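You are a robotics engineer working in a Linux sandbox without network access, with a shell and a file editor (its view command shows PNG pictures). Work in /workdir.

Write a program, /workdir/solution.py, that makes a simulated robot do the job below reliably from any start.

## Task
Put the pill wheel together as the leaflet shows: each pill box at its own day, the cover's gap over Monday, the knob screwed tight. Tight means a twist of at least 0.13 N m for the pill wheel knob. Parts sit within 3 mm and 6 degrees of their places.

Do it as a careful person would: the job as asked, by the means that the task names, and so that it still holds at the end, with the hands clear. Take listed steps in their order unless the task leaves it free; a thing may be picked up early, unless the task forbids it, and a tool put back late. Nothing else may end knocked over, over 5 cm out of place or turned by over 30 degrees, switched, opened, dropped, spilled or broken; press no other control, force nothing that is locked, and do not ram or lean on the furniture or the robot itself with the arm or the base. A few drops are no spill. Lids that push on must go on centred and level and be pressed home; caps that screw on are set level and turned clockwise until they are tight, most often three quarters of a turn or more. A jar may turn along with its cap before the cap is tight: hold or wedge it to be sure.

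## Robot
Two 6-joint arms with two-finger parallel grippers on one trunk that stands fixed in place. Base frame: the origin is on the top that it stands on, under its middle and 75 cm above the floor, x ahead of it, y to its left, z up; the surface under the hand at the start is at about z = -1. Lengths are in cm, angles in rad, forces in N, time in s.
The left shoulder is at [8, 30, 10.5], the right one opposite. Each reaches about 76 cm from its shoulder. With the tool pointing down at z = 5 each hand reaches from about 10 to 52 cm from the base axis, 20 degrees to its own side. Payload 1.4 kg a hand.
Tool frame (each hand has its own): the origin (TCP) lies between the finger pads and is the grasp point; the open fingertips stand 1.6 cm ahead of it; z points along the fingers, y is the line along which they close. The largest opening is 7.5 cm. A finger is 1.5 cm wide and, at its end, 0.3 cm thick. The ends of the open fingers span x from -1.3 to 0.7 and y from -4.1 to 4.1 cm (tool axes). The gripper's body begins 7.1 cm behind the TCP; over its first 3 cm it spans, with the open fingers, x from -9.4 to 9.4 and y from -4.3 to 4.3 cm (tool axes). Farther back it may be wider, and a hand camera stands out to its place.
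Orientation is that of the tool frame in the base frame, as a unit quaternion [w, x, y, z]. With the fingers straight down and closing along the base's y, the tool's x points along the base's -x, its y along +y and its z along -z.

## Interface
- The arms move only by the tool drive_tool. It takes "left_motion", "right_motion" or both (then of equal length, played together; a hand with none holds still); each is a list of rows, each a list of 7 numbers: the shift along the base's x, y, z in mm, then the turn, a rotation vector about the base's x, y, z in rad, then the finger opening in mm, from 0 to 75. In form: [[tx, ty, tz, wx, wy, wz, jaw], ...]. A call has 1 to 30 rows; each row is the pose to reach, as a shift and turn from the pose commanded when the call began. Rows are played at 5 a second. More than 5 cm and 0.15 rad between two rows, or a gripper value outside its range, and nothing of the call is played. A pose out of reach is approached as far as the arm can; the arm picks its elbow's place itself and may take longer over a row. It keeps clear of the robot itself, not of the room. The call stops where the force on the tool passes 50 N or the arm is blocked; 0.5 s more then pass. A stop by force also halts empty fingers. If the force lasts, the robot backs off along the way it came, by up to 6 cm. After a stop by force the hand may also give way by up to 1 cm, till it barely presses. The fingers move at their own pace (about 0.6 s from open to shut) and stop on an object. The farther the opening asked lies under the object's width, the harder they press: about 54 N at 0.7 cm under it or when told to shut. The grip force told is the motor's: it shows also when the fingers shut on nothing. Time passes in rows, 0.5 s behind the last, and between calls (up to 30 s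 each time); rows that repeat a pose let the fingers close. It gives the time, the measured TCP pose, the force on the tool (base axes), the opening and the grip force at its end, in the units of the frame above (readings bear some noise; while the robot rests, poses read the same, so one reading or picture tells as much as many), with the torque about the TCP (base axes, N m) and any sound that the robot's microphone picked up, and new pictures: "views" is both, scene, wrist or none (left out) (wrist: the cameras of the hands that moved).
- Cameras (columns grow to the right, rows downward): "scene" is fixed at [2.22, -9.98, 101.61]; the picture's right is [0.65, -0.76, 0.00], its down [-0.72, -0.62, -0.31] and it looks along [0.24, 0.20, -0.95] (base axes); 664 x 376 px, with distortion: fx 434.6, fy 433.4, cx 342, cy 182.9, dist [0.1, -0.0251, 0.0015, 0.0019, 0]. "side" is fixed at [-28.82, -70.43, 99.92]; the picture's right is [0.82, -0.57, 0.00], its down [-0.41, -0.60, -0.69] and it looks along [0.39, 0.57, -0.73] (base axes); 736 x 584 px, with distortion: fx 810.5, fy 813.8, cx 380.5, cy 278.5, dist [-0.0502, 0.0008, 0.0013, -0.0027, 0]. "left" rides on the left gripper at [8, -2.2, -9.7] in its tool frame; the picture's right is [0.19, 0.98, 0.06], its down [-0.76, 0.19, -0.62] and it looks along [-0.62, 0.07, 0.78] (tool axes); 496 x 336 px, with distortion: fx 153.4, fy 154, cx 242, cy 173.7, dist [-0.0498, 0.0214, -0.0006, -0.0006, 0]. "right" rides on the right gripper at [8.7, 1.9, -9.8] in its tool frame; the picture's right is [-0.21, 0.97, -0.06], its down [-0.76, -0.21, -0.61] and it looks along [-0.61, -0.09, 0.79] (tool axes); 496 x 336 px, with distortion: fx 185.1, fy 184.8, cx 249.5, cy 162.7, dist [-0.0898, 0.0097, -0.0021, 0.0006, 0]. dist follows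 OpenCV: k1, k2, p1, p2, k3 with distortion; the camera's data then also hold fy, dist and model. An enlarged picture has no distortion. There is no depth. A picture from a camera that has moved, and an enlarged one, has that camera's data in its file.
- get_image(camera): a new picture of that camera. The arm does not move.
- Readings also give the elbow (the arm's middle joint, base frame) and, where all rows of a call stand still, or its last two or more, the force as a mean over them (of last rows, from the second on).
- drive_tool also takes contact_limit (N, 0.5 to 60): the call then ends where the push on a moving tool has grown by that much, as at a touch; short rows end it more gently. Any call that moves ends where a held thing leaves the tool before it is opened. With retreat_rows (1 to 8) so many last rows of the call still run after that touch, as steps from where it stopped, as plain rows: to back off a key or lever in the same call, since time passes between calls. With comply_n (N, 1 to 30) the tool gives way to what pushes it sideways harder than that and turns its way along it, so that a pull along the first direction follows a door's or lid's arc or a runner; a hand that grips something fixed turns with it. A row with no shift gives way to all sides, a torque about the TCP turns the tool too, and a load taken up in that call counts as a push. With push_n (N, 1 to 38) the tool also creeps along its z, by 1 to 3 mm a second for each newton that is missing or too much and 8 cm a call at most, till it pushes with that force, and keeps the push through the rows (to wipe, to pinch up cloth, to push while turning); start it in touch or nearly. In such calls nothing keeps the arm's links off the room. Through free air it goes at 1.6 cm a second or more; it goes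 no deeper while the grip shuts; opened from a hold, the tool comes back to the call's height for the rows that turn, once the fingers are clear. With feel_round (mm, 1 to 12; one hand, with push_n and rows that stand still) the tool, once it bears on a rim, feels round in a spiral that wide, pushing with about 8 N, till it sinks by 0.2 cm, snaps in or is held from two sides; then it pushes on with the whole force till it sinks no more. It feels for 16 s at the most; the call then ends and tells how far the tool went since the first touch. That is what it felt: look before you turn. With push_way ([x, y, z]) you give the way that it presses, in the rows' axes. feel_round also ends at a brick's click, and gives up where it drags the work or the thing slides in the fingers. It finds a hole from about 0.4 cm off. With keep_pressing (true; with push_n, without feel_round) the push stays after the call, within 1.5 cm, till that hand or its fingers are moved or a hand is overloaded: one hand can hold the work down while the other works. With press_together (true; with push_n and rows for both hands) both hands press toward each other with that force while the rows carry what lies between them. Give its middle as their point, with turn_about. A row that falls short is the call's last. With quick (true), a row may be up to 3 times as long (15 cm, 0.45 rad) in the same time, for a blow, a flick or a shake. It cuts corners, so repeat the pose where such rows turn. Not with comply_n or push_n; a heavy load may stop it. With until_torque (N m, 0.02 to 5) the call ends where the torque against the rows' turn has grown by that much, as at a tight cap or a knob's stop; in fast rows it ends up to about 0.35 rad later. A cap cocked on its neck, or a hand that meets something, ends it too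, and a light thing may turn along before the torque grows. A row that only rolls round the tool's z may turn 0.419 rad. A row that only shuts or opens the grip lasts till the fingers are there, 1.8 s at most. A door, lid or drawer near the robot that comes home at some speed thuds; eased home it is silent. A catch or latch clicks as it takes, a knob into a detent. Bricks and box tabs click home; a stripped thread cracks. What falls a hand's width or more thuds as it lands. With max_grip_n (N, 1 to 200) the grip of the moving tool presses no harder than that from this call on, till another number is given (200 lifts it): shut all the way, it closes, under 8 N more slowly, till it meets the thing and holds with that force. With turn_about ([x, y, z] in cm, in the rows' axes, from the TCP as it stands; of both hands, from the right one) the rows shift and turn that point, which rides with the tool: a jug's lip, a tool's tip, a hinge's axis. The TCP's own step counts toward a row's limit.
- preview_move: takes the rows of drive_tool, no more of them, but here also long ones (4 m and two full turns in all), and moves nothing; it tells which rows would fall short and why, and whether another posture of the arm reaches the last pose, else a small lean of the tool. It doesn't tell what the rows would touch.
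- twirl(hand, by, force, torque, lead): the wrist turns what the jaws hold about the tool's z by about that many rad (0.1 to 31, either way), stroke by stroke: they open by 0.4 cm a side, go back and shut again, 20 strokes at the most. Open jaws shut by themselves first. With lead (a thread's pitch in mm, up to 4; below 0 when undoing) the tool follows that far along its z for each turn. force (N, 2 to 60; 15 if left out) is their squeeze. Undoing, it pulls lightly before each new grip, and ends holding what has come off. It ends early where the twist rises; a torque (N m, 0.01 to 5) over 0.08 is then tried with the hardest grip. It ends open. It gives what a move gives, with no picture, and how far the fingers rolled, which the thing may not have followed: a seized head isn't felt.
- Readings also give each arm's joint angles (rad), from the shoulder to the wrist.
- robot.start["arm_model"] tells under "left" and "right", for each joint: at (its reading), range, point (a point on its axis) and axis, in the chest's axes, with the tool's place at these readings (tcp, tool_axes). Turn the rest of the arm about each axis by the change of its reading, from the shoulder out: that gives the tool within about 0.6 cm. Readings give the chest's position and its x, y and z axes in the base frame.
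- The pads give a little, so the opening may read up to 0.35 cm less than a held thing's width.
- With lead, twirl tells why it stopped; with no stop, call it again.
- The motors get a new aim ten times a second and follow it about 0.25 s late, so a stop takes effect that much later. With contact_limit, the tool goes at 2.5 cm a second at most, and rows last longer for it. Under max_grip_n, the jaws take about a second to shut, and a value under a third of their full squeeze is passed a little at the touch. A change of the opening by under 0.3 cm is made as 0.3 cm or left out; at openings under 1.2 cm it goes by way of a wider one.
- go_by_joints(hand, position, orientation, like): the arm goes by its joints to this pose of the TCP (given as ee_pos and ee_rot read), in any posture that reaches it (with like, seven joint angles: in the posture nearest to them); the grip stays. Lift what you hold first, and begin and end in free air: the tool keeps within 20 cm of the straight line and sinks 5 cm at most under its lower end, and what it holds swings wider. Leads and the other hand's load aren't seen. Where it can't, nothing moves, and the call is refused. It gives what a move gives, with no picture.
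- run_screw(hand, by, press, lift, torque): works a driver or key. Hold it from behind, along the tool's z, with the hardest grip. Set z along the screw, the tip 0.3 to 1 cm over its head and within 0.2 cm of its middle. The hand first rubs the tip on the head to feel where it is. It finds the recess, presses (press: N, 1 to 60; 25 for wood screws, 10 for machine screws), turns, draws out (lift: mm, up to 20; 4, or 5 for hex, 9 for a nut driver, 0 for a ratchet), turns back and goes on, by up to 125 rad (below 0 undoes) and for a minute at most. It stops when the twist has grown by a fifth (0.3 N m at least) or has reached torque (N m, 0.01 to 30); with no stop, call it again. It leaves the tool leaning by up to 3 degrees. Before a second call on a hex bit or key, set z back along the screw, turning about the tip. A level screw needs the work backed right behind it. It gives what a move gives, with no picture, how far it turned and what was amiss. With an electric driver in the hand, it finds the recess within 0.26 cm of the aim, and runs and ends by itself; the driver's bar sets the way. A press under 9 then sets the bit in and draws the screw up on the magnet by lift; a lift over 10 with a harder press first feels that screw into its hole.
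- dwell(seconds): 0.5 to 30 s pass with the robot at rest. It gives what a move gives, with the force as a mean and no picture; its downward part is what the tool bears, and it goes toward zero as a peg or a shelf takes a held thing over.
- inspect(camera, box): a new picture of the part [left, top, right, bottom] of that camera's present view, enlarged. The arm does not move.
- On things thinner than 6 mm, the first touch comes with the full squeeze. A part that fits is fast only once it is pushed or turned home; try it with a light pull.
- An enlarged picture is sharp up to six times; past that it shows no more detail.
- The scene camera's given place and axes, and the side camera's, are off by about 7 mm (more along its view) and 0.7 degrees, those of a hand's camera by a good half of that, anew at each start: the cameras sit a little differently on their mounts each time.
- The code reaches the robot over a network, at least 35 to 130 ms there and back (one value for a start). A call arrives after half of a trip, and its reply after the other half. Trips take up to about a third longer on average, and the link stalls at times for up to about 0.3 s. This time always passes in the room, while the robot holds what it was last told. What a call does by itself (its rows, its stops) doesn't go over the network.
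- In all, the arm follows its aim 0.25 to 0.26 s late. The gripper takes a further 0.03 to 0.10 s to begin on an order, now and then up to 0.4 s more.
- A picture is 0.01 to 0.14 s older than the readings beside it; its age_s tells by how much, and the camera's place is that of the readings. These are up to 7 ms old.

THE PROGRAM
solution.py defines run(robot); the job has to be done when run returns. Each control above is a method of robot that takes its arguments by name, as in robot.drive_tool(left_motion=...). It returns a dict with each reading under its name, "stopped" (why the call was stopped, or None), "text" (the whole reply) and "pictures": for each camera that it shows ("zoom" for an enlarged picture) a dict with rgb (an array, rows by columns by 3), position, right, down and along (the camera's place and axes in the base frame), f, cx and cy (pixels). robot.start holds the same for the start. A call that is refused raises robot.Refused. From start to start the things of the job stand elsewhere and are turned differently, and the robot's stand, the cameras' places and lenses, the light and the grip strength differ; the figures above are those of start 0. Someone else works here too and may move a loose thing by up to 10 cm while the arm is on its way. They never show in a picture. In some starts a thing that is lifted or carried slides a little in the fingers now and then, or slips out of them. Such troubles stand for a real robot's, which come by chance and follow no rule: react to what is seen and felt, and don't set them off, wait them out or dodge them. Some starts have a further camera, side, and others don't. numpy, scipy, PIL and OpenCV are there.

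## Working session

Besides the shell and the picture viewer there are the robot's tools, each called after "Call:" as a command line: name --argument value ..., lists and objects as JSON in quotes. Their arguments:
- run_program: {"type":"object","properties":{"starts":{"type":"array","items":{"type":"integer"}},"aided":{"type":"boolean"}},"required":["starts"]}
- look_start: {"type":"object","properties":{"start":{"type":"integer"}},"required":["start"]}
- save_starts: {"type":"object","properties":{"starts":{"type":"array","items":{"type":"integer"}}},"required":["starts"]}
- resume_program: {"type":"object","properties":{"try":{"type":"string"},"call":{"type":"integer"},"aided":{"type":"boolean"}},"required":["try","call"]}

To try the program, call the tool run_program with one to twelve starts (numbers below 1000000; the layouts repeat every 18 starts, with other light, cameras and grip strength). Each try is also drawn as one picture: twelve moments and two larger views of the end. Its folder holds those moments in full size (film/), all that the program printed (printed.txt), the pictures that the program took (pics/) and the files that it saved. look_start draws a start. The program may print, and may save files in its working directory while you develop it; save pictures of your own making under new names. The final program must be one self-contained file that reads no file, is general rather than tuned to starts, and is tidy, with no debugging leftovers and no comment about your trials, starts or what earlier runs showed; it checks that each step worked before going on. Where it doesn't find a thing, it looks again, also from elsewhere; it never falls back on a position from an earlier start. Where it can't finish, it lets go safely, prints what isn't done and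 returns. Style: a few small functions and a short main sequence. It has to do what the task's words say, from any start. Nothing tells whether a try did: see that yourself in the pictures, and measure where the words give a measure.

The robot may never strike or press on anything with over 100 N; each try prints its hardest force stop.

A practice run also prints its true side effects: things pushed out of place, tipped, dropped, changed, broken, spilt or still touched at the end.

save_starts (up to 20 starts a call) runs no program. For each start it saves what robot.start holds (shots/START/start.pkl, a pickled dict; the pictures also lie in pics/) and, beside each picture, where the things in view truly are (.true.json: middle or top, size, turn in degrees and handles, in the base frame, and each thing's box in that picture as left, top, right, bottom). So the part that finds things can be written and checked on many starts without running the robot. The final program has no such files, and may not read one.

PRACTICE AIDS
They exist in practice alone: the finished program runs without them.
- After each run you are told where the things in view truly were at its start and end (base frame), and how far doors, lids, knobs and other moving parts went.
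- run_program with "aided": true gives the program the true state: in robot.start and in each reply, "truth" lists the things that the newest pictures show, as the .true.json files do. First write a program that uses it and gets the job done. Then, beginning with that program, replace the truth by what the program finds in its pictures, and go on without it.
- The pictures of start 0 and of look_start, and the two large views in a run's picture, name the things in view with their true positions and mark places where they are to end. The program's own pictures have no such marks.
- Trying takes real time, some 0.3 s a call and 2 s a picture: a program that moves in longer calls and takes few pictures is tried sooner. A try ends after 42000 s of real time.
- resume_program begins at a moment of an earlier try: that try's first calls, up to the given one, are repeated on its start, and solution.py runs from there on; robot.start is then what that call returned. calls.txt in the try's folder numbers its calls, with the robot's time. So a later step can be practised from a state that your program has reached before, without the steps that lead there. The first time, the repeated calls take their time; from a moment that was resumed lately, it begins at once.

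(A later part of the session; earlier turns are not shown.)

Call:
run_program --starts '[0,15,37,38,57,40,41,43,44,47]' --aided true

```text
start 0: the program ran to its end; ended at 1285 s after 795 calls; force stops 0; side effects: none; picture: runs/025_start0/film.png
truly, at the start (base frame, cm): pill wheel base middle [32.7, 3.6, 3.3], turned -101.0 degrees; monday pill box middle [40.6, -26.4, 0.8], turned -79.0 degrees; tuesday pill box middle [27.9, 34.9, 0.8], turned 93.0 degrees; wednesday pill box middle [37.7, 24.2, 0.8], turned 167.0 degrees; thursday pill box middle [22.4, 27.0, 0.8], turned 61.0 degrees; friday pill box middle [20.3, 37.4, 0.8], turned -176.0 degrees; saturday pill box middle [29.1, -11.7, 0.8], turned 0.0 degrees; sunday pill box middle [38.6, -12.8, 0.8], turned -42.0 degrees; pill wheel cover middle [24.2, -27.3, -0.1], turned -92.0 degrees; pill wheel knob middle [39.1, 30.3, 0.2], turned -140.0 degrees; medicine box middle [66.5, -31.3, 0.3], turned -44.0 degrees; pill wheel leaflet middle [59.9, 5.7, 13.0], turned -100.0 degrees; coaster middle [66.0, 55.0, -0.7], turned -84.0 degrees; medicine box middle [71.1, -49.6, 0.2], turned -59.0 degrees
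truly, at the end (base frame, cm): pill wheel base middle [32.8, 3.7, 3.3], turned -101.0 degrees; monday pill box middle [27.7, 4.7, 2.7], turned 169.0 degrees; tuesday pill box middle [30.4, 8.2, 2.7], turned 118.0 degrees; wednesday pill box middle [34.8, 8.5, 2.7], turned 67.0 degrees; thursday pill box middle [37.8, 5.1, 2.7], turned 15.0 degrees; friday pill box middle [37.0, 0.6, 2.7], turned -37.0 degrees; saturday pill box middle [32.9, -1.4, 2.7], turned -88.0 degrees; sunday pill box middle [28.8, 0.4, 2.7], turned -140.0 degrees; pill wheel cover middle [33.1, 3.6, 5.4], turned 169.0 degrees; pill wheel knob middle [32.8, 3.7, 7.5], turned 89.0 degrees
The pill wheel is put together.

start 15: the program ran to its end; ended at 263 s after 138 calls; force stops 0; side effects: none; picture: runs/025_start15/film.png
truly, at the start (base frame, cm): pill wheel base middle [32.5, -19.7, 3.2], turned -140.0 degrees; monday pill box middle [10.0, -8.3, 0.8], turned -55.0 degrees; tuesday pill box middle [69.6, -32.0, 0.8], turned -40.0 degrees; wednesday pill box middle [16.4, 4.9, 0.8], turned -176.0 degrees; thursday pill box middle [26.3, 9.1, 0.8], turned -146.0 degrees; friday pill box middle [38.6, 3.2, 0.8], turned 5.0 degrees; saturday pill box middle [27.3, -0.8, 0.8], turned 40.0 degrees; sunday pill box middle [52.5, -18.4, 0.8], turned 66.0 degrees; pill wheel cover middle [52.7, -53.8, 0.0], turned 81.0 degrees; pill wheel knob middle [46.8, -34.0, 0.2], turned 119.0 degrees; coaster middle [25.4, 43.3, -0.6], turned 21.0 degrees; pill wheel leaflet middle [64.2, 2.5, 13.3], turned -46.0 degrees
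truly, at the end (base frame, cm): pill wheel base middle [32.5, -19.7, 3.2], turned -140.0 degrees; monday pill box middle [10.0, -8.3, 0.8], turned -55.0 degrees; tuesday pill box middle [69.6, -32.0, 0.8], turned -40.0 degrees; wednesday pill box middle [16.4, 4.9, 0.8], turned -176.0 degrees; thursday pill box middle [26.3, 9.1, 0.8], turned -146.0 degrees; friday pill box middle [38.6, 3.2, 0.8], turned 5.0 degrees; saturday pill box middle [27.3, -0.8, 0.8], turned 40.0 degrees; sunday pill box middle [52.5, -18.4, 0.8], turned 66.0 degrees; pill wheel cover middle [52.7, -53.8, 0.0], turned 81.0 degrees; pill wheel knob middle [46.8, -34.0, 0.2], turned 119.0 degrees; coaster middle [25.4, 43.3, -0.6], turned 21.0 degrees
Looking again: the left arm was stopped: stopped in row 10 (left hand): the arm was blocked; the commanded pose is now the measured one.
Looking again: the left arm was stopped: stopped in row 5 (left hand): the arm was blocked; the commanded pose is now the measured one.
Looking again: the left arm was stopped: stopped in row 11 (left hand): the arm was blocked; the commanded pose is now the measured one.
Looking again: the left arm was stopped: stopped in row 11 (left hand): the arm was blocked; the commanded pose is now the measured one.
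Looking again: the left arm was stopped: stopped in row 4 (left hand): the arm was blocked; the commanded pose is now the measured one.
Looking again: the left arm was stopped: stopped in row 11 (left hand): the arm was blocked; the commanded pose is now the measured one.
Looking again: the left arm was stopped: stopped in row 11 (left hand): the arm was blocked; the commanded pose is now the measured one.
Not done: seating the Monday box, seating the Tuesday box, seating the Wednesday box, seating the Thursday box, seating the Friday box, seating the Saturday box, seating the Sunday box, seating the cover, seating the knob, tightening the knob, clearing the hands

start 37: the program ran to its end; ended at 1226 s after 798 calls; force stops 0; side effects: none; picture: runs/025_start37/film.png
truly, at the start (base frame, cm): pill wheel base middle [41.2, 19.2, 2.9], turned -66.0 degrees; monday pill box middle [43.4, 38.0, 0.6], turned 2.0 degrees; tuesday pill box middle [37.7, 3.9, 0.6], turned 167.0 degrees; wednesday pill box middle [20.5, 3.1, 0.6], turned -153.0 degrees; thursday pill box middle [49.4, 34.2, 0.6], turned -98.0 degrees; friday pill box middle [20.3, 39.0, 0.6], turned -125.0 degrees; saturday pill box middle [38.7, -13.7, 0.6], turned -79.0 degrees; sunday pill box middle [35.6, 37.8, 0.6], turned 89.0 degrees; pill wheel cover middle [24.5, -18.2, -0.2], turned 42.0 degrees; pill wheel knob middle [32.1, 43.3, 0.1], turned -21.0 degrees; medicine box middle [62.5, -21.7, 0.2], turned -78.0 degrees; pill wheel leaflet middle [65.8, 15.5, 13.0], turned -94.0 degrees; medicine box middle [68.6, -44.3, 0.2], turned -140.0 degrees; coaster middle [62.9, 62.9, -0.7], turned -62.0 degrees
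truly, at the end (base frame, cm): pill wheel base middle [41.3, 19.3, 2.9], turned -67.0 degrees; monday pill box middle [36.9, 17.5, 2.3], turned -157.0 degrees; tuesday pill box middle [37.2, 21.6, 2.3], turned 151.0 degrees; wednesday pill box middle [40.4, 23.9, 2.3], turned 100.0 degrees; thursday pill box middle [44.4, 22.8, 2.3], turned 48.0 degrees; friday pill box middle [46.0, 19.0, 2.3], turned -4.0 degrees; saturday pill box middle [44.0, 15.5, 2.3], turned -55.0 degrees; sunday pill box middle [39.9, 14.8, 2.3], turned -106.0 degrees; pill wheel cover middle [41.5, 19.4, 4.8], turned -157.0 degrees; pill wheel knob middle [41.3, 19.3, 6.7], turned -72.0 degrees
The pill wheel is put together.

start 38: the program ran to its end; ended at 1179 s after 782 calls; force stops 0; side effects: none; picture: runs/025_start38/film.png
truly, at the start (base frame, cm): pill wheel base middle [35.7, -12.1, 3.4], turned -79.0 degrees; monday pill box middle [40.1, 26.0, 1.1], turned 50.0 degrees; tuesday pill box middle [44.2, -33.5, 1.1], turned 83.0 degrees; wednesday pill box middle [37.8, 5.0, 1.1], turned -178.0 degrees; thursday pill box middle [32.8, -28.9, 1.1], turned 132.0 degrees; friday pill box middle [20.7, 14.7, 1.1], turned -138.0 degrees; saturday pill box middle [43.5, 14.3, 1.1], turned 170.0 degrees; sunday pill box middle [22.3, -30.2, 1.1], turned -161.0 degrees; pill wheel cover middle [21.7, -42.8, 0.3], turned 26.0 degrees; pill wheel knob middle [17.0, -0.7, 0.6], turned -145.0 degrees; pill wheel leaflet middle [62.0, -21.1, 13.2], turned -88.0 degrees; coaster middle [66.6, 33.9, -0.2], turned 150.0 degrees; medicine box middle [67.2, -53.7, 0.6], turned -81.0 degrees
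truly, at the end (base frame, cm): pill wheel base middle [35.8, -11.2, 3.4], turned -86.0 degrees; monday pill box middle [31.0, -11.6, 2.9], turned -176.0 degrees; tuesday pill box middle [32.5, -7.7, 2.9], turned 132.0 degrees; wednesday pill box middle [36.5, -6.5, 2.9], turned 80.0 degrees; thursday pill box middle [39.9, -8.9, 2.9], turned 30.0 degrees; friday pill box middle [40.3, -13.0, 2.9], turned -22.0 degrees; saturday pill box middle [37.2, -15.8, 2.9], turned -73.0 degrees; sunday pill box middle [33.1, -15.3, 2.9], turned -124.0 degrees; pill wheel cover middle [36.1, -11.2, 5.4], turned -174.0 degrees; pill wheel knob middle [35.8, -11.2, 7.3], turned 76.0 degrees
The pill wheel is put together.

start 57: the program ran to its end; ended at 1615 s after 978 calls; force stops 0; side effects: none; picture: runs/025_start57/film.png
truly, at the start (base frame, cm): 
truly, at the end (base frame, cm): pill wheel base middle [30.5, -8.5, 3.7], turned -96.0 degrees; monday pill box middle [25.8, -8.0, 3.2], turned 175.0 degrees; tuesday pill box middle [28.0, -4.5, 3.2], turned 122.0 degrees; wednesday pill box middle [32.0, -4.0, 3.2], turned 71.0 degrees; thursday pill box middle [34.9, -6.8, 3.2], turned 20.0 degrees; friday pill box middle [34.6, -10.9, 3.2], turned -32.0 degrees; saturday pill box middle [31.1, -13.1, 3.2], turned -84.0 degrees; sunday pill box middle [27.2, -11.8, 3.2], turned -135.0 degrees; pill wheel cover middle [30.8, -8.5, 5.7], turned 175.0 degrees; pill wheel knob middle [30.5, -8.5, 7.6], turned 143.0 degrees
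Looking again: the Wednesday box is not where it should be.
Looking again: the Wednesday box is nowhere in sight.
Looking again: the Friday box does not go into its seat.
The pill wheel is put together.

start 40: the program ran to its end; ended at 1269 s after 843 calls; force stops 0; side effects: none; picture: runs/025_start40/film.png
truly, at the start (base frame, cm): pill wheel base middle [34.5, -10.3, 3.4], turned -111.0 degrees; monday pill box middle [23.8, -27.0, 1.1], turned 9.0 degrees; tuesday pill box middle [36.5, -29.5, 1.1], turned -41.0 degrees; wednesday pill box middle [26.6, 8.7, 1.1], turned 88.0 degrees; thursday pill box middle [12.7, 19.8, 1.1], turned -147.0 degrees; friday pill box middle [41.8, -38.8, 1.1], turned 90.0 degrees; saturday pill box middle [36.2, 6.7, 1.1], turned -2.0 degrees; sunday pill box middle [27.7, 17.3, 1.1], turned 129.0 degrees; pill wheel cover middle [22.3, -43.5, 0.3], turned 55.0 degrees; pill wheel knob middle [37.7, 14.6, 0.5], turned 167.0 degrees; pill wheel leaflet middle [62.0, -20.6, 13.0], turned -91.0 degrees; coaster middle [63.7, 32.9, -0.3], turned -98.0 degrees; medicine box middle [67.4, -54.1, 0.6], turned -48.0 degrees; medicine box middle [58.6, -66.3, 0.6], turned -137.0 degrees
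truly, at the end (base frame, cm): pill wheel base middle [34.1, -9.7, 3.4], turned -115.0 degrees; monday pill box middle [29.6, -7.7, 2.9], turned 156.0 degrees; tuesday pill box middle [33.0, -5.0, 2.9], turned 104.0 degrees; wednesday pill box middle [37.1, -5.9, 2.9], turned 52.0 degrees; thursday pill box middle [39.0, -9.6, 2.9], turned 1.0 degrees; friday pill box middle [37.3, -13.5, 2.9], turned -50.0 degrees; saturday pill box middle [33.1, -14.5, 2.9], turned -102.0 degrees; sunday pill box middle [29.8, -11.9, 2.9], turned -153.0 degrees; pill wheel cover middle [34.4, -9.8, 5.5], turned 156.0 degrees; pill wheel knob middle [34.1, -9.7, 7.4], turned 48.0 degrees
Looking again: the Friday box is not where it should be.
The pill wheel is put together.

start 41: the program ran to its end; ended at 1035 s after 646 calls; force stops 0; side effects: none; picture: runs/025_start41/film.png
truly, at the start (base frame, cm): pill wheel base middle [36.9, -20.7, 4.2], turned 142.0 degrees; monday pill box middle [18.0, 14.6, 1.7], turned -16.0 degrees; tuesday pill box middle [12.1, -13.8, 1.7], turned 42.0 degrees; wednesday pill box middle [25.6, -2.8, 1.7], turned -137.0 degrees; thursday pill box middle [55.1, -21.2, 1.7], turned -21.0 degrees; friday pill box middle [12.2, 1.7, 1.7], turned -42.0 degrees; saturday pill box middle [23.5, -11.0, 1.7], turned 174.0 degrees; sunday pill box middle [33.9, -42.5, 1.7], turned 47.0 degrees; pill wheel cover middle [41.5, -58.3, 0.8], turned 87.0 degrees; pill wheel knob middle [48.3, -32.1, 1.1], turned -114.0 degrees; coaster middle [35.1, 30.6, 0.1], turned 5.0 degrees; pill wheel leaflet middle [65.9, -11.8, 12.2], turned -50.0 degrees; medicine box middle [82.1, -36.6, 1.0], turned -23.0 degrees
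truly, at the end (base frame, cm): pill wheel base middle [36.9, -20.6, 4.2], turned 142.0 degrees; monday pill box middle [40.2, -16.5, 3.6], turned 51.0 degrees; tuesday pill box middle [42.2, -20.6, 3.6], turned 1.0 degrees; wednesday pill box middle [40.2, -24.8, 3.6], turned -51.0 degrees; thursday pill box middle [35.7, -25.8, 3.6], turned -103.0 degrees; friday pill box middle [32.1, -22.9, 3.6], turned -154.0 degrees; saturday pill box middle [32.0, -18.4, 3.6], turned 155.0 degrees; sunday pill box middle [35.6, -15.4, 3.6], turned 103.0 degrees; pill wheel cover middle [36.7, -20.9, 6.5], turned 52.0 degrees; pill wheel knob middle [36.9, -20.6, 8.6], turned 165.0 degrees; coaster middle [35.1, 30.6, 0.1], turned 5.0 degrees
The pill wheel is put together.

start 43: the program ran to its end; ended at 3369 s after 1965 calls; force stops 0; side effects: none; picture: runs/025_start43/film.png
truly, at the start (base frame, cm): pill wheel base middle [30.3, -0.3, 3.1], turned 168.0 degrees; monday pill box middle [37.5, 18.7, 0.8], turned 149.0 degrees; tuesday pill box middle [37.4, 32.0, 0.8], turned -155.0 degrees; wednesday pill box middle [47.8, -25.0, 0.8], turned 96.0 degrees; thursday pill box middle [24.1, 24.8, 0.8], turned 180.0 degrees; friday pill box middle [44.7, -16.7, 0.8], turned 174.0 degrees; saturday pill box middle [27.1, 14.3, 0.8], turned -176.0 degrees; sunday pill box middle [14.5, -11.1, 0.8], turned -165.0 degrees; pill wheel cover middle [25.9, -33.7, 0.0], turned 20.0 degrees; pill wheel knob middle [16.2, 34.9, 0.2], turned -141.0 degrees; pill wheel leaflet middle [56.7, 14.3, 11.5], turned -73.0 degrees; medicine box middle [65.0, -37.9, 0.3], turned -50.0 degrees; medicine box middle [65.2, -51.3, 0.4], turned -150.0 degrees
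truly, at the end (base frame, cm): pill wheel base middle [30.7, -0.2, 3.1], turned 163.0 degrees; monday pill box middle [32.3, 4.0, 3.6], turned 56.0 degrees; tuesday pill box middle [35.2, 1.5, 2.6], turned 21.0 degrees; wednesday pill box middle [34.9, -2.6, 2.5], turned -30.0 degrees; thursday pill box middle [31.4, -5.0, 2.5], turned -80.0 degrees; friday pill box middle [27.4, -3.7, 2.5], turned -133.0 degrees; saturday pill box middle [25.8, 0.2, 2.5], turned 176.0 degrees; sunday pill box middle [27.9, 3.8, 2.5], turned 124.0 degrees; pill wheel cover middle [30.5, -0.5, 6.5], turned 72.0 degrees; pill wheel knob middle [16.2, 34.9, 0.2], turned -141.0 degrees; pill wheel leaflet middle [56.7, 14.3, 11.5], turned -73.0 degrees
Looking again: the Wednesday box does not go into its seat.
Looking again: the Wednesday box does not go into its seat.
Looking again: the Wednesday box does not go into its seat.
Looking again: the Wednesday box does not go into its seat.
Looking again: the cover does not stay in its seat.
Looking again: the cover is nowhere in sight.
Looking again: the cover is nowhere in sight.
Looking again: the cover is nowhere in sight.
Looking again: the cover is nowhere in sight.
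Looking again: the cover is nowhere in sight.
Looking again: the cover is nowhere in sight.
Not done: seating the cover, seating the knob, tightening the knob, clearing the hands

start 44: the program ran to its end; ended at 568 s after 293 calls; force stops 0; side effects: none; picture: runs/025_start44/film.png
truly, at the start (base frame, cm): pill wheel base middle [30.9, -11.6, 3.6], turned -170.0 degrees; monday pill box middle [9.0, 9.9, 1.4], turned 9.0 degrees; tuesday pill box middle [38.8, 28.6, 1.4], turned -141.0 degrees; wednesday pill box middle [16.5, -26.2, 1.4], turned 166.0 degrees; thursday pill box middle [24.0, -28.5, 1.4], turned 138.0 degrees; friday pill box middle [41.1, -36.3, 1.4], turned 117.0 degrees; saturday pill box middle [29.1, 3.4, 1.4], turned -179.0 degrees; sunday pill box middle [25.2, 14.0, 1.4], turned -145.0 degrees; pill wheel cover middle [13.7, -46.8, 0.6], turned 43.0 degrees; pill wheel knob middle [17.6, 6.2, 0.8], turned 130.0 degrees; pill wheel leaflet middle [55.8, -13.5, 12.7], turned -95.0 degrees; coaster middle [59.6, 41.3, 0.0], turned -35.0 degrees; medicine box middle [62.0, -51.3, 1.1], turned -55.0 degrees; medicine box middle [60.1, -67.5, 1.0], turned -62.0 degrees
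truly, at the end (base frame, cm): pill wheel base middle [30.9, -11.6, 3.6], turned -170.0 degrees; monday pill box middle [9.0, 9.9, 1.4], turned 9.0 degrees; tuesday pill box middle [38.8, 28.6, 1.4], turned -141.0 degrees; wednesday pill box middle [16.5, -26.2, 1.4], turned 166.0 degrees; thursday pill box middle [24.0, -28.5, 1.4], turned 138.0 degrees; friday pill box middle [41.1, -36.3, 1.4], turned 117.0 degrees; saturday pill box middle [29.1, 3.4, 1.4], turned -179.0 degrees; sunday pill box middle [25.2, 14.0, 1.4], turned -145.0 degrees; pill wheel cover middle [13.7, -46.8, 0.6], turned 43.0 degrees; pill wheel knob middle [17.6, 6.2, 0.8], turned 130.0 degrees
Looking again: the left hand's camera does not find the wheel.
Looking again: the views of the wheel disagree.
Looking again: the left hand's camera does not find the wheel.
Looking again: the views of the wheel disagree.
Looking again: the views of the wheel disagree.
Looking again: the left hand's camera does not find the wheel.
Looking again: the left hand's camera does not find the wheel.
Looking again: the left hand's camera does not find the wheel.
Looking again: the left hand's camera does not find the wheel.
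Looking again: the left hand's camera does not find the wheel.
Not done: finding the things, seating the Monday box, seating the Tuesday box, seating the Wednesday box, seating the Thursday box, seating the Friday box, seating the Saturday box, seating the Sunday box, seating the cover, seating the knob, tightening the knob, clearing the hands

start 47: the program ran to its end; ended at 1727 s after 1272 calls; force stops 0; side effects: none; picture: runs/025_start47/film.png
truly, at the start (base frame, cm): pill wheel base middle [39.5, -14.0, 3.8], turned -21.0 degrees; monday pill box middle [31.6, 7.3, 1.6], turned -7.0 degrees; tuesday pill box middle [19.4, -15.5, 1.6], turned 13.0 degrees; wednesday pill box middle [63.5, -31.3, 1.6], turned -178.0 degrees; thursday pill box middle [13.6, 0.1, 1.6], turned 94.0 degrees; friday pill box middle [5.7, 12.6, 1.6], turned -56.0 degrees; saturday pill box middle [30.4, -2.6, 1.6], turned -146.0 degrees; sunday pill box middle [27.6, -36.2, 1.6], turned 92.0 degrees; pill wheel cover middle [41.0, -55.7, 0.8], turned 88.0 degrees; pill wheel knob middle [47.9, -37.6, 1.0], turned 153.0 degrees; coaster middle [34.7, 31.0, 0.2], turned -64.0 degrees; pill wheel leaflet middle [62.5, -1.8, 14.0], turned -50.0 degrees
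truly, at the end (base frame, cm): pill wheel base middle [39.0, -13.5, 3.8], turned -22.0 degrees; monday pill box middle [37.2, -17.9, 3.3], turned -112.0 degrees; tuesday pill box middle [34.4, -14.8, 3.3], turned -164.0 degrees; wednesday pill box middle [35.2, -10.9, 3.3], turned 145.0 degrees; thursday pill box middle [38.8, -8.8, 3.3], turned 94.0 degrees; friday pill box middle [42.6, -10.3, 3.3], turned 42.0 degrees; saturday pill box middle [43.7, -14.3, 3.3], turned -9.0 degrees; sunday pill box middle [41.3, -17.7, 3.3], turned -61.0 degrees; pill wheel cover middle [39.2, -13.2, 5.8], turned -112.0 degrees; pill wheel knob middle [39.0, -13.5, 7.7], turned 81.0 degrees; coaster middle [34.7, 31.0, 0.2], turned -64.0 degrees
Looking again: the Thursday box does not go into its seat.
Looking again: the Sunday box does not go into its seat.
The pill wheel is put together.
```

```bash
cd /workdir && ls && wc -l src/*.py solution.py && cat build.sh && cat src/p1_shapes.py src/p2_vision.py
```

```text
__pycache__
build.sh
dev
lst.py
mont.py
pics
runs
shots
solution.py
src
start0
v
   125 src/p1_shapes.py
   217 src/p2_vision.py
   183 src/p3_arm.py
   244 src/p4_bench.py
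   159 src/p5_survey.py
   101 src/p6_plan.py
   197 src/p7_task.py
  1307 solution.py
  2533 total
#!/bin/bash
cd /workdir; cat src/p[0-9]*.py > dev/sol.py; cp dev/sol.py solution.py
for h in "$@"; do cat dev/$h >> solution.py; done
python3 -m py_compile solution.py
"""Assembles the pill wheel: the seven boxes, then the cover, then the knob.

The scene camera finds the parts. The hand cameras measure a held part and the wheel
side by side, by fitting their outlines, so errors of the arm's readings drop out.
Lengths are in cm, angles in rad; poses are 4 x 4 matrices.
"""
from contextlib import suppress
from dataclasses import dataclass
from functools import partial
from itertools import product

import cv2
import numpy as np
from numpy.linalg import inv, norm
from scipy.ndimage import gaussian_filter1d
from scipy.optimize import least_squares
from scipy.spatial import ConvexHull
from scipy.spatial.transform import Rotation

DAYS = {"Monday": (175, 42, 38), "Tuesday": (200, 100, 35), "Wednesday": (205, 170, 38),
        "Thursday": (62, 125, 65), "Friday": (60, 92, 158), "Saturday": (108, 60, 128),
        "Sunday": (210, 122, 135)}
TEAL, WHITE = (55, 135, 123), (172, 165, 153)
SECTOR = 2 * np.pi / 7

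# Heights of a wheel 19.6 across; all sizes of the kit go with one measured scale.
FLOOR, WALL, SHOULDER, POST = 1.47, 2.215, 5.02, 8.0
BOX_HEIGHT, HUB_HEIGHT, KNOB_HEIGHT = 3.46, 1.76, 2.28
BOX_RADIUS = 5.16
TIGHT = 0.22  # N m of twist beyond that of the free thread; 0.13 are asked for


class Setback(Exception):
    """A step did not work out; it may after a fresh look."""


# ---------------------------------------------------------------- geometry

def pose(shift=(0, 0, 0), turn=(0, 0, 0)):
    matrix = np.eye(4)
    matrix[:3, :3] = Rotation.from_rotvec(turn).as_matrix()
    matrix[:3, 3] = shift
    return matrix


def yawed(angle, shift=(0, 0, 0)):
    return pose(shift, (0, 0, angle))


def raised(poses, height):
    return pose((0, 0, height)) @ poses


def yaw_of(frame):
    return np.arctan2(frame[1, 0], frame[0, 0])


def tilt_of(frame):
    return np.arccos(np.clip(frame[..., 2, 2], -1, 1))


def apply(frames, points):
    return np.asarray(points) @ np.swapaxes(frames[..., :3, :3], -1, -2) + frames[..., None, :3, 3]


def difference(a, b):
    """The shift and the rotation vector that lead from b to a."""
    turn = a[..., :3, :3] @ np.swapaxes(b[..., :3, :3], -1, -2)
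    return np.concatenate([a[..., :3, 3] - b[..., :3, 3], Rotation.from_matrix(turn).as_rotvec()], -1)


def arc(radius, first=0.0, last=2 * np.pi * 47 / 48, count=48):
    angles = np.linspace(first, last, count)
    return np.c_[radius * np.cos(angles), radius * np.sin(angles)]


def rectangle(x0, x1, y0, y1):
    return np.array([(x0, y0), (x1, y0), (x1, y1), (x0, y1)], float)


def wedge(inner, outer, inset):
    """One day's sector, from a flat inner side to an outer arc, with its flanks inset."""
    half = inner * np.tan(SECTOR / 2) - inset / np.cos(SECTOR / 2)
    spread = SECTOR / 2 - np.arcsin(inset / outer)
    return np.vstack([(inner, -half), arc(outer, -spread, spread, 9), (inner, half)])


def prism(polygon, *heights):
    return np.vstack([np.c_[polygon, np.full(len(polygon), z)] for z in heights])


LOBES = [prism(arc(1.68 + 0.1 * np.cos(np.arange(48) * np.pi / 3)), z) for z in (0.62, 2.0)]
SHAPES = {"box": prism(wedge(3.0, 7.32, 0.21) - (BOX_RADIUS, 0), 0, BOX_HEIGHT),
          "cover": prism(arc(2.07), 0.17, HUB_HEIGHT),
          "knob": np.vstack([prism(arc(1.13), 0), *LOBES, prism(arc(1.36), KNOB_HEIGHT)])}
COVER_DISC = prism(arc(7.64), 0, 0.33)
COVER_BARS = [apply(yawed(side * 0.446), prism(rectangle(2.0, 7.55, side * 0.015, side * 0.42), 0.2, 0.31))
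              for side in (1, -1)]
PLATE = np.vstack([prism(arc(9.8), 0.1, FLOOR - 0.2), prism(arc(9.65), FLOOR)])
WHEEL_BODIES = [prism(arc(7.75), 0, WALL - 0.05), prism(arc(0.95), 0, SHOULDER), prism(arc(0.42), 0, POST)]
LABEL = prism(rectangle(7.92, 9.33, -1.735, 1.735), FLOOR)
LABEL_GAPS = arc(8.9, SECTOR / 2, 6.5 * SECTOR, 7)
POCKET = prism(wedge(2.94, 7.38, 0.15), WALL)

LEAFLET_LEAN = 0.53
LEAFLET = [prism(rectangle(LEAFLET_LEAN * z - 1, 21, -21.5, 21.5), z) for z in range(0, 31, 2)]

# Cross-sections of a finger as (z, back x, front x, thickness), from the tip to the root.
FINGER = [(1.6, -0.55, 0.6, 0.27), (-1.0, -2.63, 0.65, 0.7), (-3.0, -4.6, 0.7, 1.5),
          (-5.5, -9.4, 0.7, 2.3), (-10.0, -9.4, 0.7, 2.3)]


def finger_sections(gap, side, grow=0.0):
    return [prism(rectangle(back - grow, front + grow, side * (gap / 2 - grow), side * (gap / 2 + thick + grow)),
                  z + grow) for z, back, front, thick in FINGER]


@dataclass(eq=False)
class Part:
    name: str
    kind: str
    colour: tuple
    pose: np.ndarray = None
    seated: bool = False


# ---------------------------------------------------------------- fitting outlines to pictures

def chroma(rgb):
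    logs = np.log(np.asarray(rgb, np.float32) + 15)
    return logs - logs.mean(-1, keepdims=True)


def like(colour):
    """A cue: a function of the pixels that is higher inside an outline than outside."""
    return lambda rgb: -norm(chroma(rgb) - chroma(colour), axis=-1)


def pale(rgb):
    return np.log(rgb.min(-1) + 40)


def not_pale(rgb):
    return -pale(rgb)


def dark(rgb):
    return -np.log(rgb.max(-1) + 10)


class View:
    """A picture, and the camera pose that came with it."""

    def __init__(self, picture):
        self.rgb = cv2.GaussianBlur(np.asarray(picture["rgb"], np.float32), (0, 0), 0.8)
        self.size = np.array(self.rgb.shape[1::-1])
        self.focal, self.centre = picture["f"], np.array([picture["cx"], picture["cy"]])
        axes = np.transpose([picture["right"], picture["down"], picture["along"]])
        self.pose = pose(picture["position"], Rotation.from_matrix(axes).as_rotvec())

    def project(self, frame, points):
        seen = apply(frame, points)
        return seen[..., :2] / np.maximum(seen[..., 2:], 0.5) * self.focal + self.centre

    def shows(self, pixels):
        return ((pixels > 3) & (pixels < self.size - 4)).all(-1)


class Eye:
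    """A camera that sits on its mount."""

    def __init__(self, robot, name):
        self.robot, self.name = robot, name
        self.lens = View(robot.start["pictures"][name])
        self.mount = self.lens.pose

    @property
    def camera(self):
        return self.mount

    def look(self, points=None):
        """A new picture without distortion, of the region round these points or of all in view."""
        size = self.lens.size
        pixels = np.array([(0, 0), size]) if points is None else self.lens.project(inv(self.camera), points)
        low = np.clip(pixels.min(0), 0, size - 40)
        high = np.clip(pixels.max(0), low + 40, size)
        return View(self.robot.inspect(camera=self.name, box=[int(v) for v in (*low, *high)])["pictures"]["zoom"])

    def screens(self):
        """What always stands in its view, as convex bodies in the camera's frame."""
        return []


def sample(image, pixels):
    return cv2.remap(image, pixels.astype(np.float32), None, cv2.INTER_LINEAR, borderMode=cv2.BORDER_REPLICATE)


def along(corners, step=0.3, longest=np.inf):
    """Points and tangents round a closed outline, leaving out sides wider than `longest`."""
    points, tangents = [], []
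    for a, b in zip(corners, np.roll(corners, -1, 0)):
        if norm((b - a)[:2]) < longest:
            count = max(1, int(norm(b - a) / step))
            points += [a + (b - a) * (i + 0.75) / (count + 0.5) for i in range(count)]
            tangents += [(b - a) / norm(b - a)] * count
    return np.array(points), np.array(tangents)


def silhouette(body, frame, step=0.15, longest=np.inf):
    seen = apply(frame, body)
    return along(body[ConvexHull(seen[:, :2] / np.maximum(seen[:, 2:], 0.5)).vertices[::-1]], step, longest)


def hidden(points, bodies):
    """Which points lie behind one of the convex bodies; all in the camera's frame."""
    covered = np.zeros(len(points), bool)
    for body in bodies:
        planes = ConvexHull(body).equations
        far, near = points @ planes[:, :3].T + planes[:, 3], planes[:, 3]
        crossing = far / (far - near + 1e-12)
        enters = np.where(far > near, crossing, 0).max(1).clip(0)
        covered |= enters < np.where(far < near, crossing, 1).min(1).clip(max=1) - 0.003
    return covered


def wheel_edges(scale, frame, days):
    """Edge groups of the wheel's base, each (points, tangents, cue), for its empty days."""
    edges = [(*along(apply(yawed(-day * SECTOR), LABEL * scale), 0.2), not_pale) for day in range(7)]
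    edges += [(*along(apply(yawed(-day * SECTOR), POCKET * scale), 0.4), not_pale) for day in days]
    return edges + [(*silhouette(PLATE * scale, frame, 0.6), pale)]


def box_edges(scale, frame, colour):
    return [(*silhouette(SHAPES["box"] * scale, frame), like(colour))]


def cover_edges(scale, frame, colour):
    hub = SHAPES["cover"] * scale
    edges = [(*silhouette(bar * scale, frame), like(colour)) for bar in COVER_BARS]
    rim = np.vstack([arc(7.64, 0.55, 2 * np.pi - 0.55, 80), arc(7.31, 2 * np.pi - 0.55, 0.55, 80)])
    edges.append((*along(prism(rim, 0.3) * scale, 0.5), pale))
    shown = [~hidden(apply(frame, points), [apply(frame, hub * 1.05)]) for points, _, _ in edges]
    edges = [(points[keep], tangents[keep], cue) for (points, tangents, cue), keep in zip(edges, shown)]
    return edges + [(*silhouette(hub, frame), pale)]


def knob_edges(scale, frame, colour):
    """The lobes' lower rim on the near side, their upper rim on the far side, and the upright edges between."""
    cue, eye = like(colour), inv(frame)[:2, 3]
    points, tangents = silhouette(SHAPES["knob"] * scale, frame)
    upright = abs(tangents[:, 2]) > 0.99
    edges = [(points[upright], tangents[upright], cue)]
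    for rim, side, least in zip(LOBES, (1, -1), (0.7, 0.1)):
        points, tangents = along(rim * scale, 0.1)
        keep = side * points[:, :2] @ eye > least * norm(eye) * norm(points[:, :2], axis=1)
        edges.append((points[keep], tangents[keep], cue))
    return edges


def part_edges(part, scale, frame):
    return {"box": box_edges, "cover": cover_edges, "knob": knob_edges}[part.kind](scale, frame, part.colour)


def finger_edges(gap):
    (tip, back, front, thin), (root, back2, front2, thick) = FINGER[:2]
    rim = np.array([(front2, thick, root), (front, thin, tip), (front, 0, tip), (back, 0, tip), (back2, 0, root)])
    rim += (0, gap / 2, 0)
    return [(*along(corners, 0.12, 3.0), dark) for corners in (rim, rim[::-1] * (1, -1, 1))]


def visible_edges(view, frame, edges, screens):
    """For each edge group: its points in sight, their pixels, outward normals and the cue."""
    covered = hidden(apply(frame, np.vstack([group[0] for group in edges])), screens)
    for points, tangents, cue in edges:
        pixels = view.project(frame, points)
        ahead = view.project(frame, points + 0.01 * tangents) - pixels
        normals = ahead[:, ::-1] * (-1, 1) / (norm(ahead, axis=1, keepdims=True) + 1e-12)
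        keep, covered = view.shows(pixels) & ~covered[:len(points)], covered[len(points):]
        if keep.any():
            yield points[keep], pixels[keep], normals[keep], cue


def find_edges(view, pixels, normals, cue, reach):
    """The likeliest edge within `reach` pixels along each normal, and how clear it is (0 to 1)."""
    steps = np.arange(-reach - 3, reach + 3.01, 0.5)
    line = pixels[:, None] + steps[:, None] * normals[:, None]
    across = normals[:, None, ::-1] * (1, -1)
    profile = np.mean([sample(view.rgb, line + k * across) for k in (-1.5, 0, 1.5)], 0)
    slope = norm(gaussian_filter1d(profile, 1.2, axis=1, order=1), axis=2)
    before, here, after, steps = slope[:, 4:-6], slope[:, 5:-5], slope[:, 6:-4], steps[5:-5]
    level = cue(profile)
    drop = (level[:, :-10] - level[:, 10:]) * ((here >= before) & (here >= after))
    best = np.arange(len(pixels)), (drop * np.sqrt(here) * np.exp(-0.5 * (steps / reach) ** 2)).argmax(1)
    shift = steps[best[1]] + 0.25 * np.clip((before - after) / (before - 2 * here + after - 1e-9), -1, 1)[best]
    return pixels + shift[:, None] * normals, np.clip(drop[best] / 0.08 - 0.3, 0, 1)


def rough_fit(view, frame, model, reach, turns):
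    """Slides the outline over the picture, by up to `reach` cm, to where it matches best."""
    per_cm = view.focal / frame[2, 3]
    blur = max(1.5, reach * per_cm / 14)
    shifts = np.array(list(product(np.linspace(-reach, reach, 31) * per_cm, repeat=2)))
    fields, tries = {}, []
    for turn in turns:
        turned, score = frame @ yawed(turn), np.zeros(len(shifts))
        for _, pixels, normals, cue in visible_edges(view, turned, *model(turned)):
            if cue not in fields:
                slope = np.dstack(np.gradient(cv2.GaussianBlur(cue(view.rgb), (0, 0), blur))[::-1])
                fields[cue] = slope / (norm(slope, axis=2, keepdims=True) + 0.05 / blur)
            score -= (sample(fields[cue], pixels + shifts[:, None]) * normals).sum((1, 2))
        tries.append((score.max(), turned, shifts[score.argmax()]))
    _, turned, shift = max(tries, key=lambda entry: entry[0])
    return pose((*shift / per_cm, 0)) @ turned


def fit(view, guess, model, reach, spread, turns=(0,)):
    """Fits a model to a picture; gives its pose in the camera's frame and the share of edges found.

    model(frame) gives the edge groups and the bodies that may hide them; spread is how far
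    the guess may be off along and about its own axes.
    """
    start = frame = rough_fit(view, guess, model, reach, turns)
    change, stiffness = np.zeros(6), np.diag(np.asarray(spread, float) ** -2)
    for width in (0.45, 0.35, 0.25, 0.17, 0.12, 0.08, 0.06):
        width = max(2.0, width * view.focal / frame[2, 3])
        groups = [(points, normals, *find_edges(view, pixels, normals, cue, width))
                  for points, pixels, normals, cue in visible_edges(view, frame, *model(frame))]
        if not groups:
            return guess, 0.0
        points, normals, targets, clarity = map(np.concatenate, zip(*groups))

        def misses(x):
            return ((view.project(start @ pose(x[:3], x[3:]), points) - targets) * normals).sum(1)

        for tolerance in np.maximum(0.6, width / np.array([2, 3, 4])):
            miss = misses(change)
            slopes = np.array([(misses(change + 1e-5 * axis) - miss) / 1e-5 for axis in np.eye(6)])
            weighted = slopes * clarity / (tolerance + miss ** 2 / tolerance) ** 2
            change -= np.linalg.solve(weighted @ slopes.T + stiffness, weighted @ miss + stiffness @ change)
        frame = start @ pose(change[:3], change[3:])
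    return frame, ((clarity > 0.3) & (abs(misses(change)) < width / 2)).sum() / max(len(points), 25)
```

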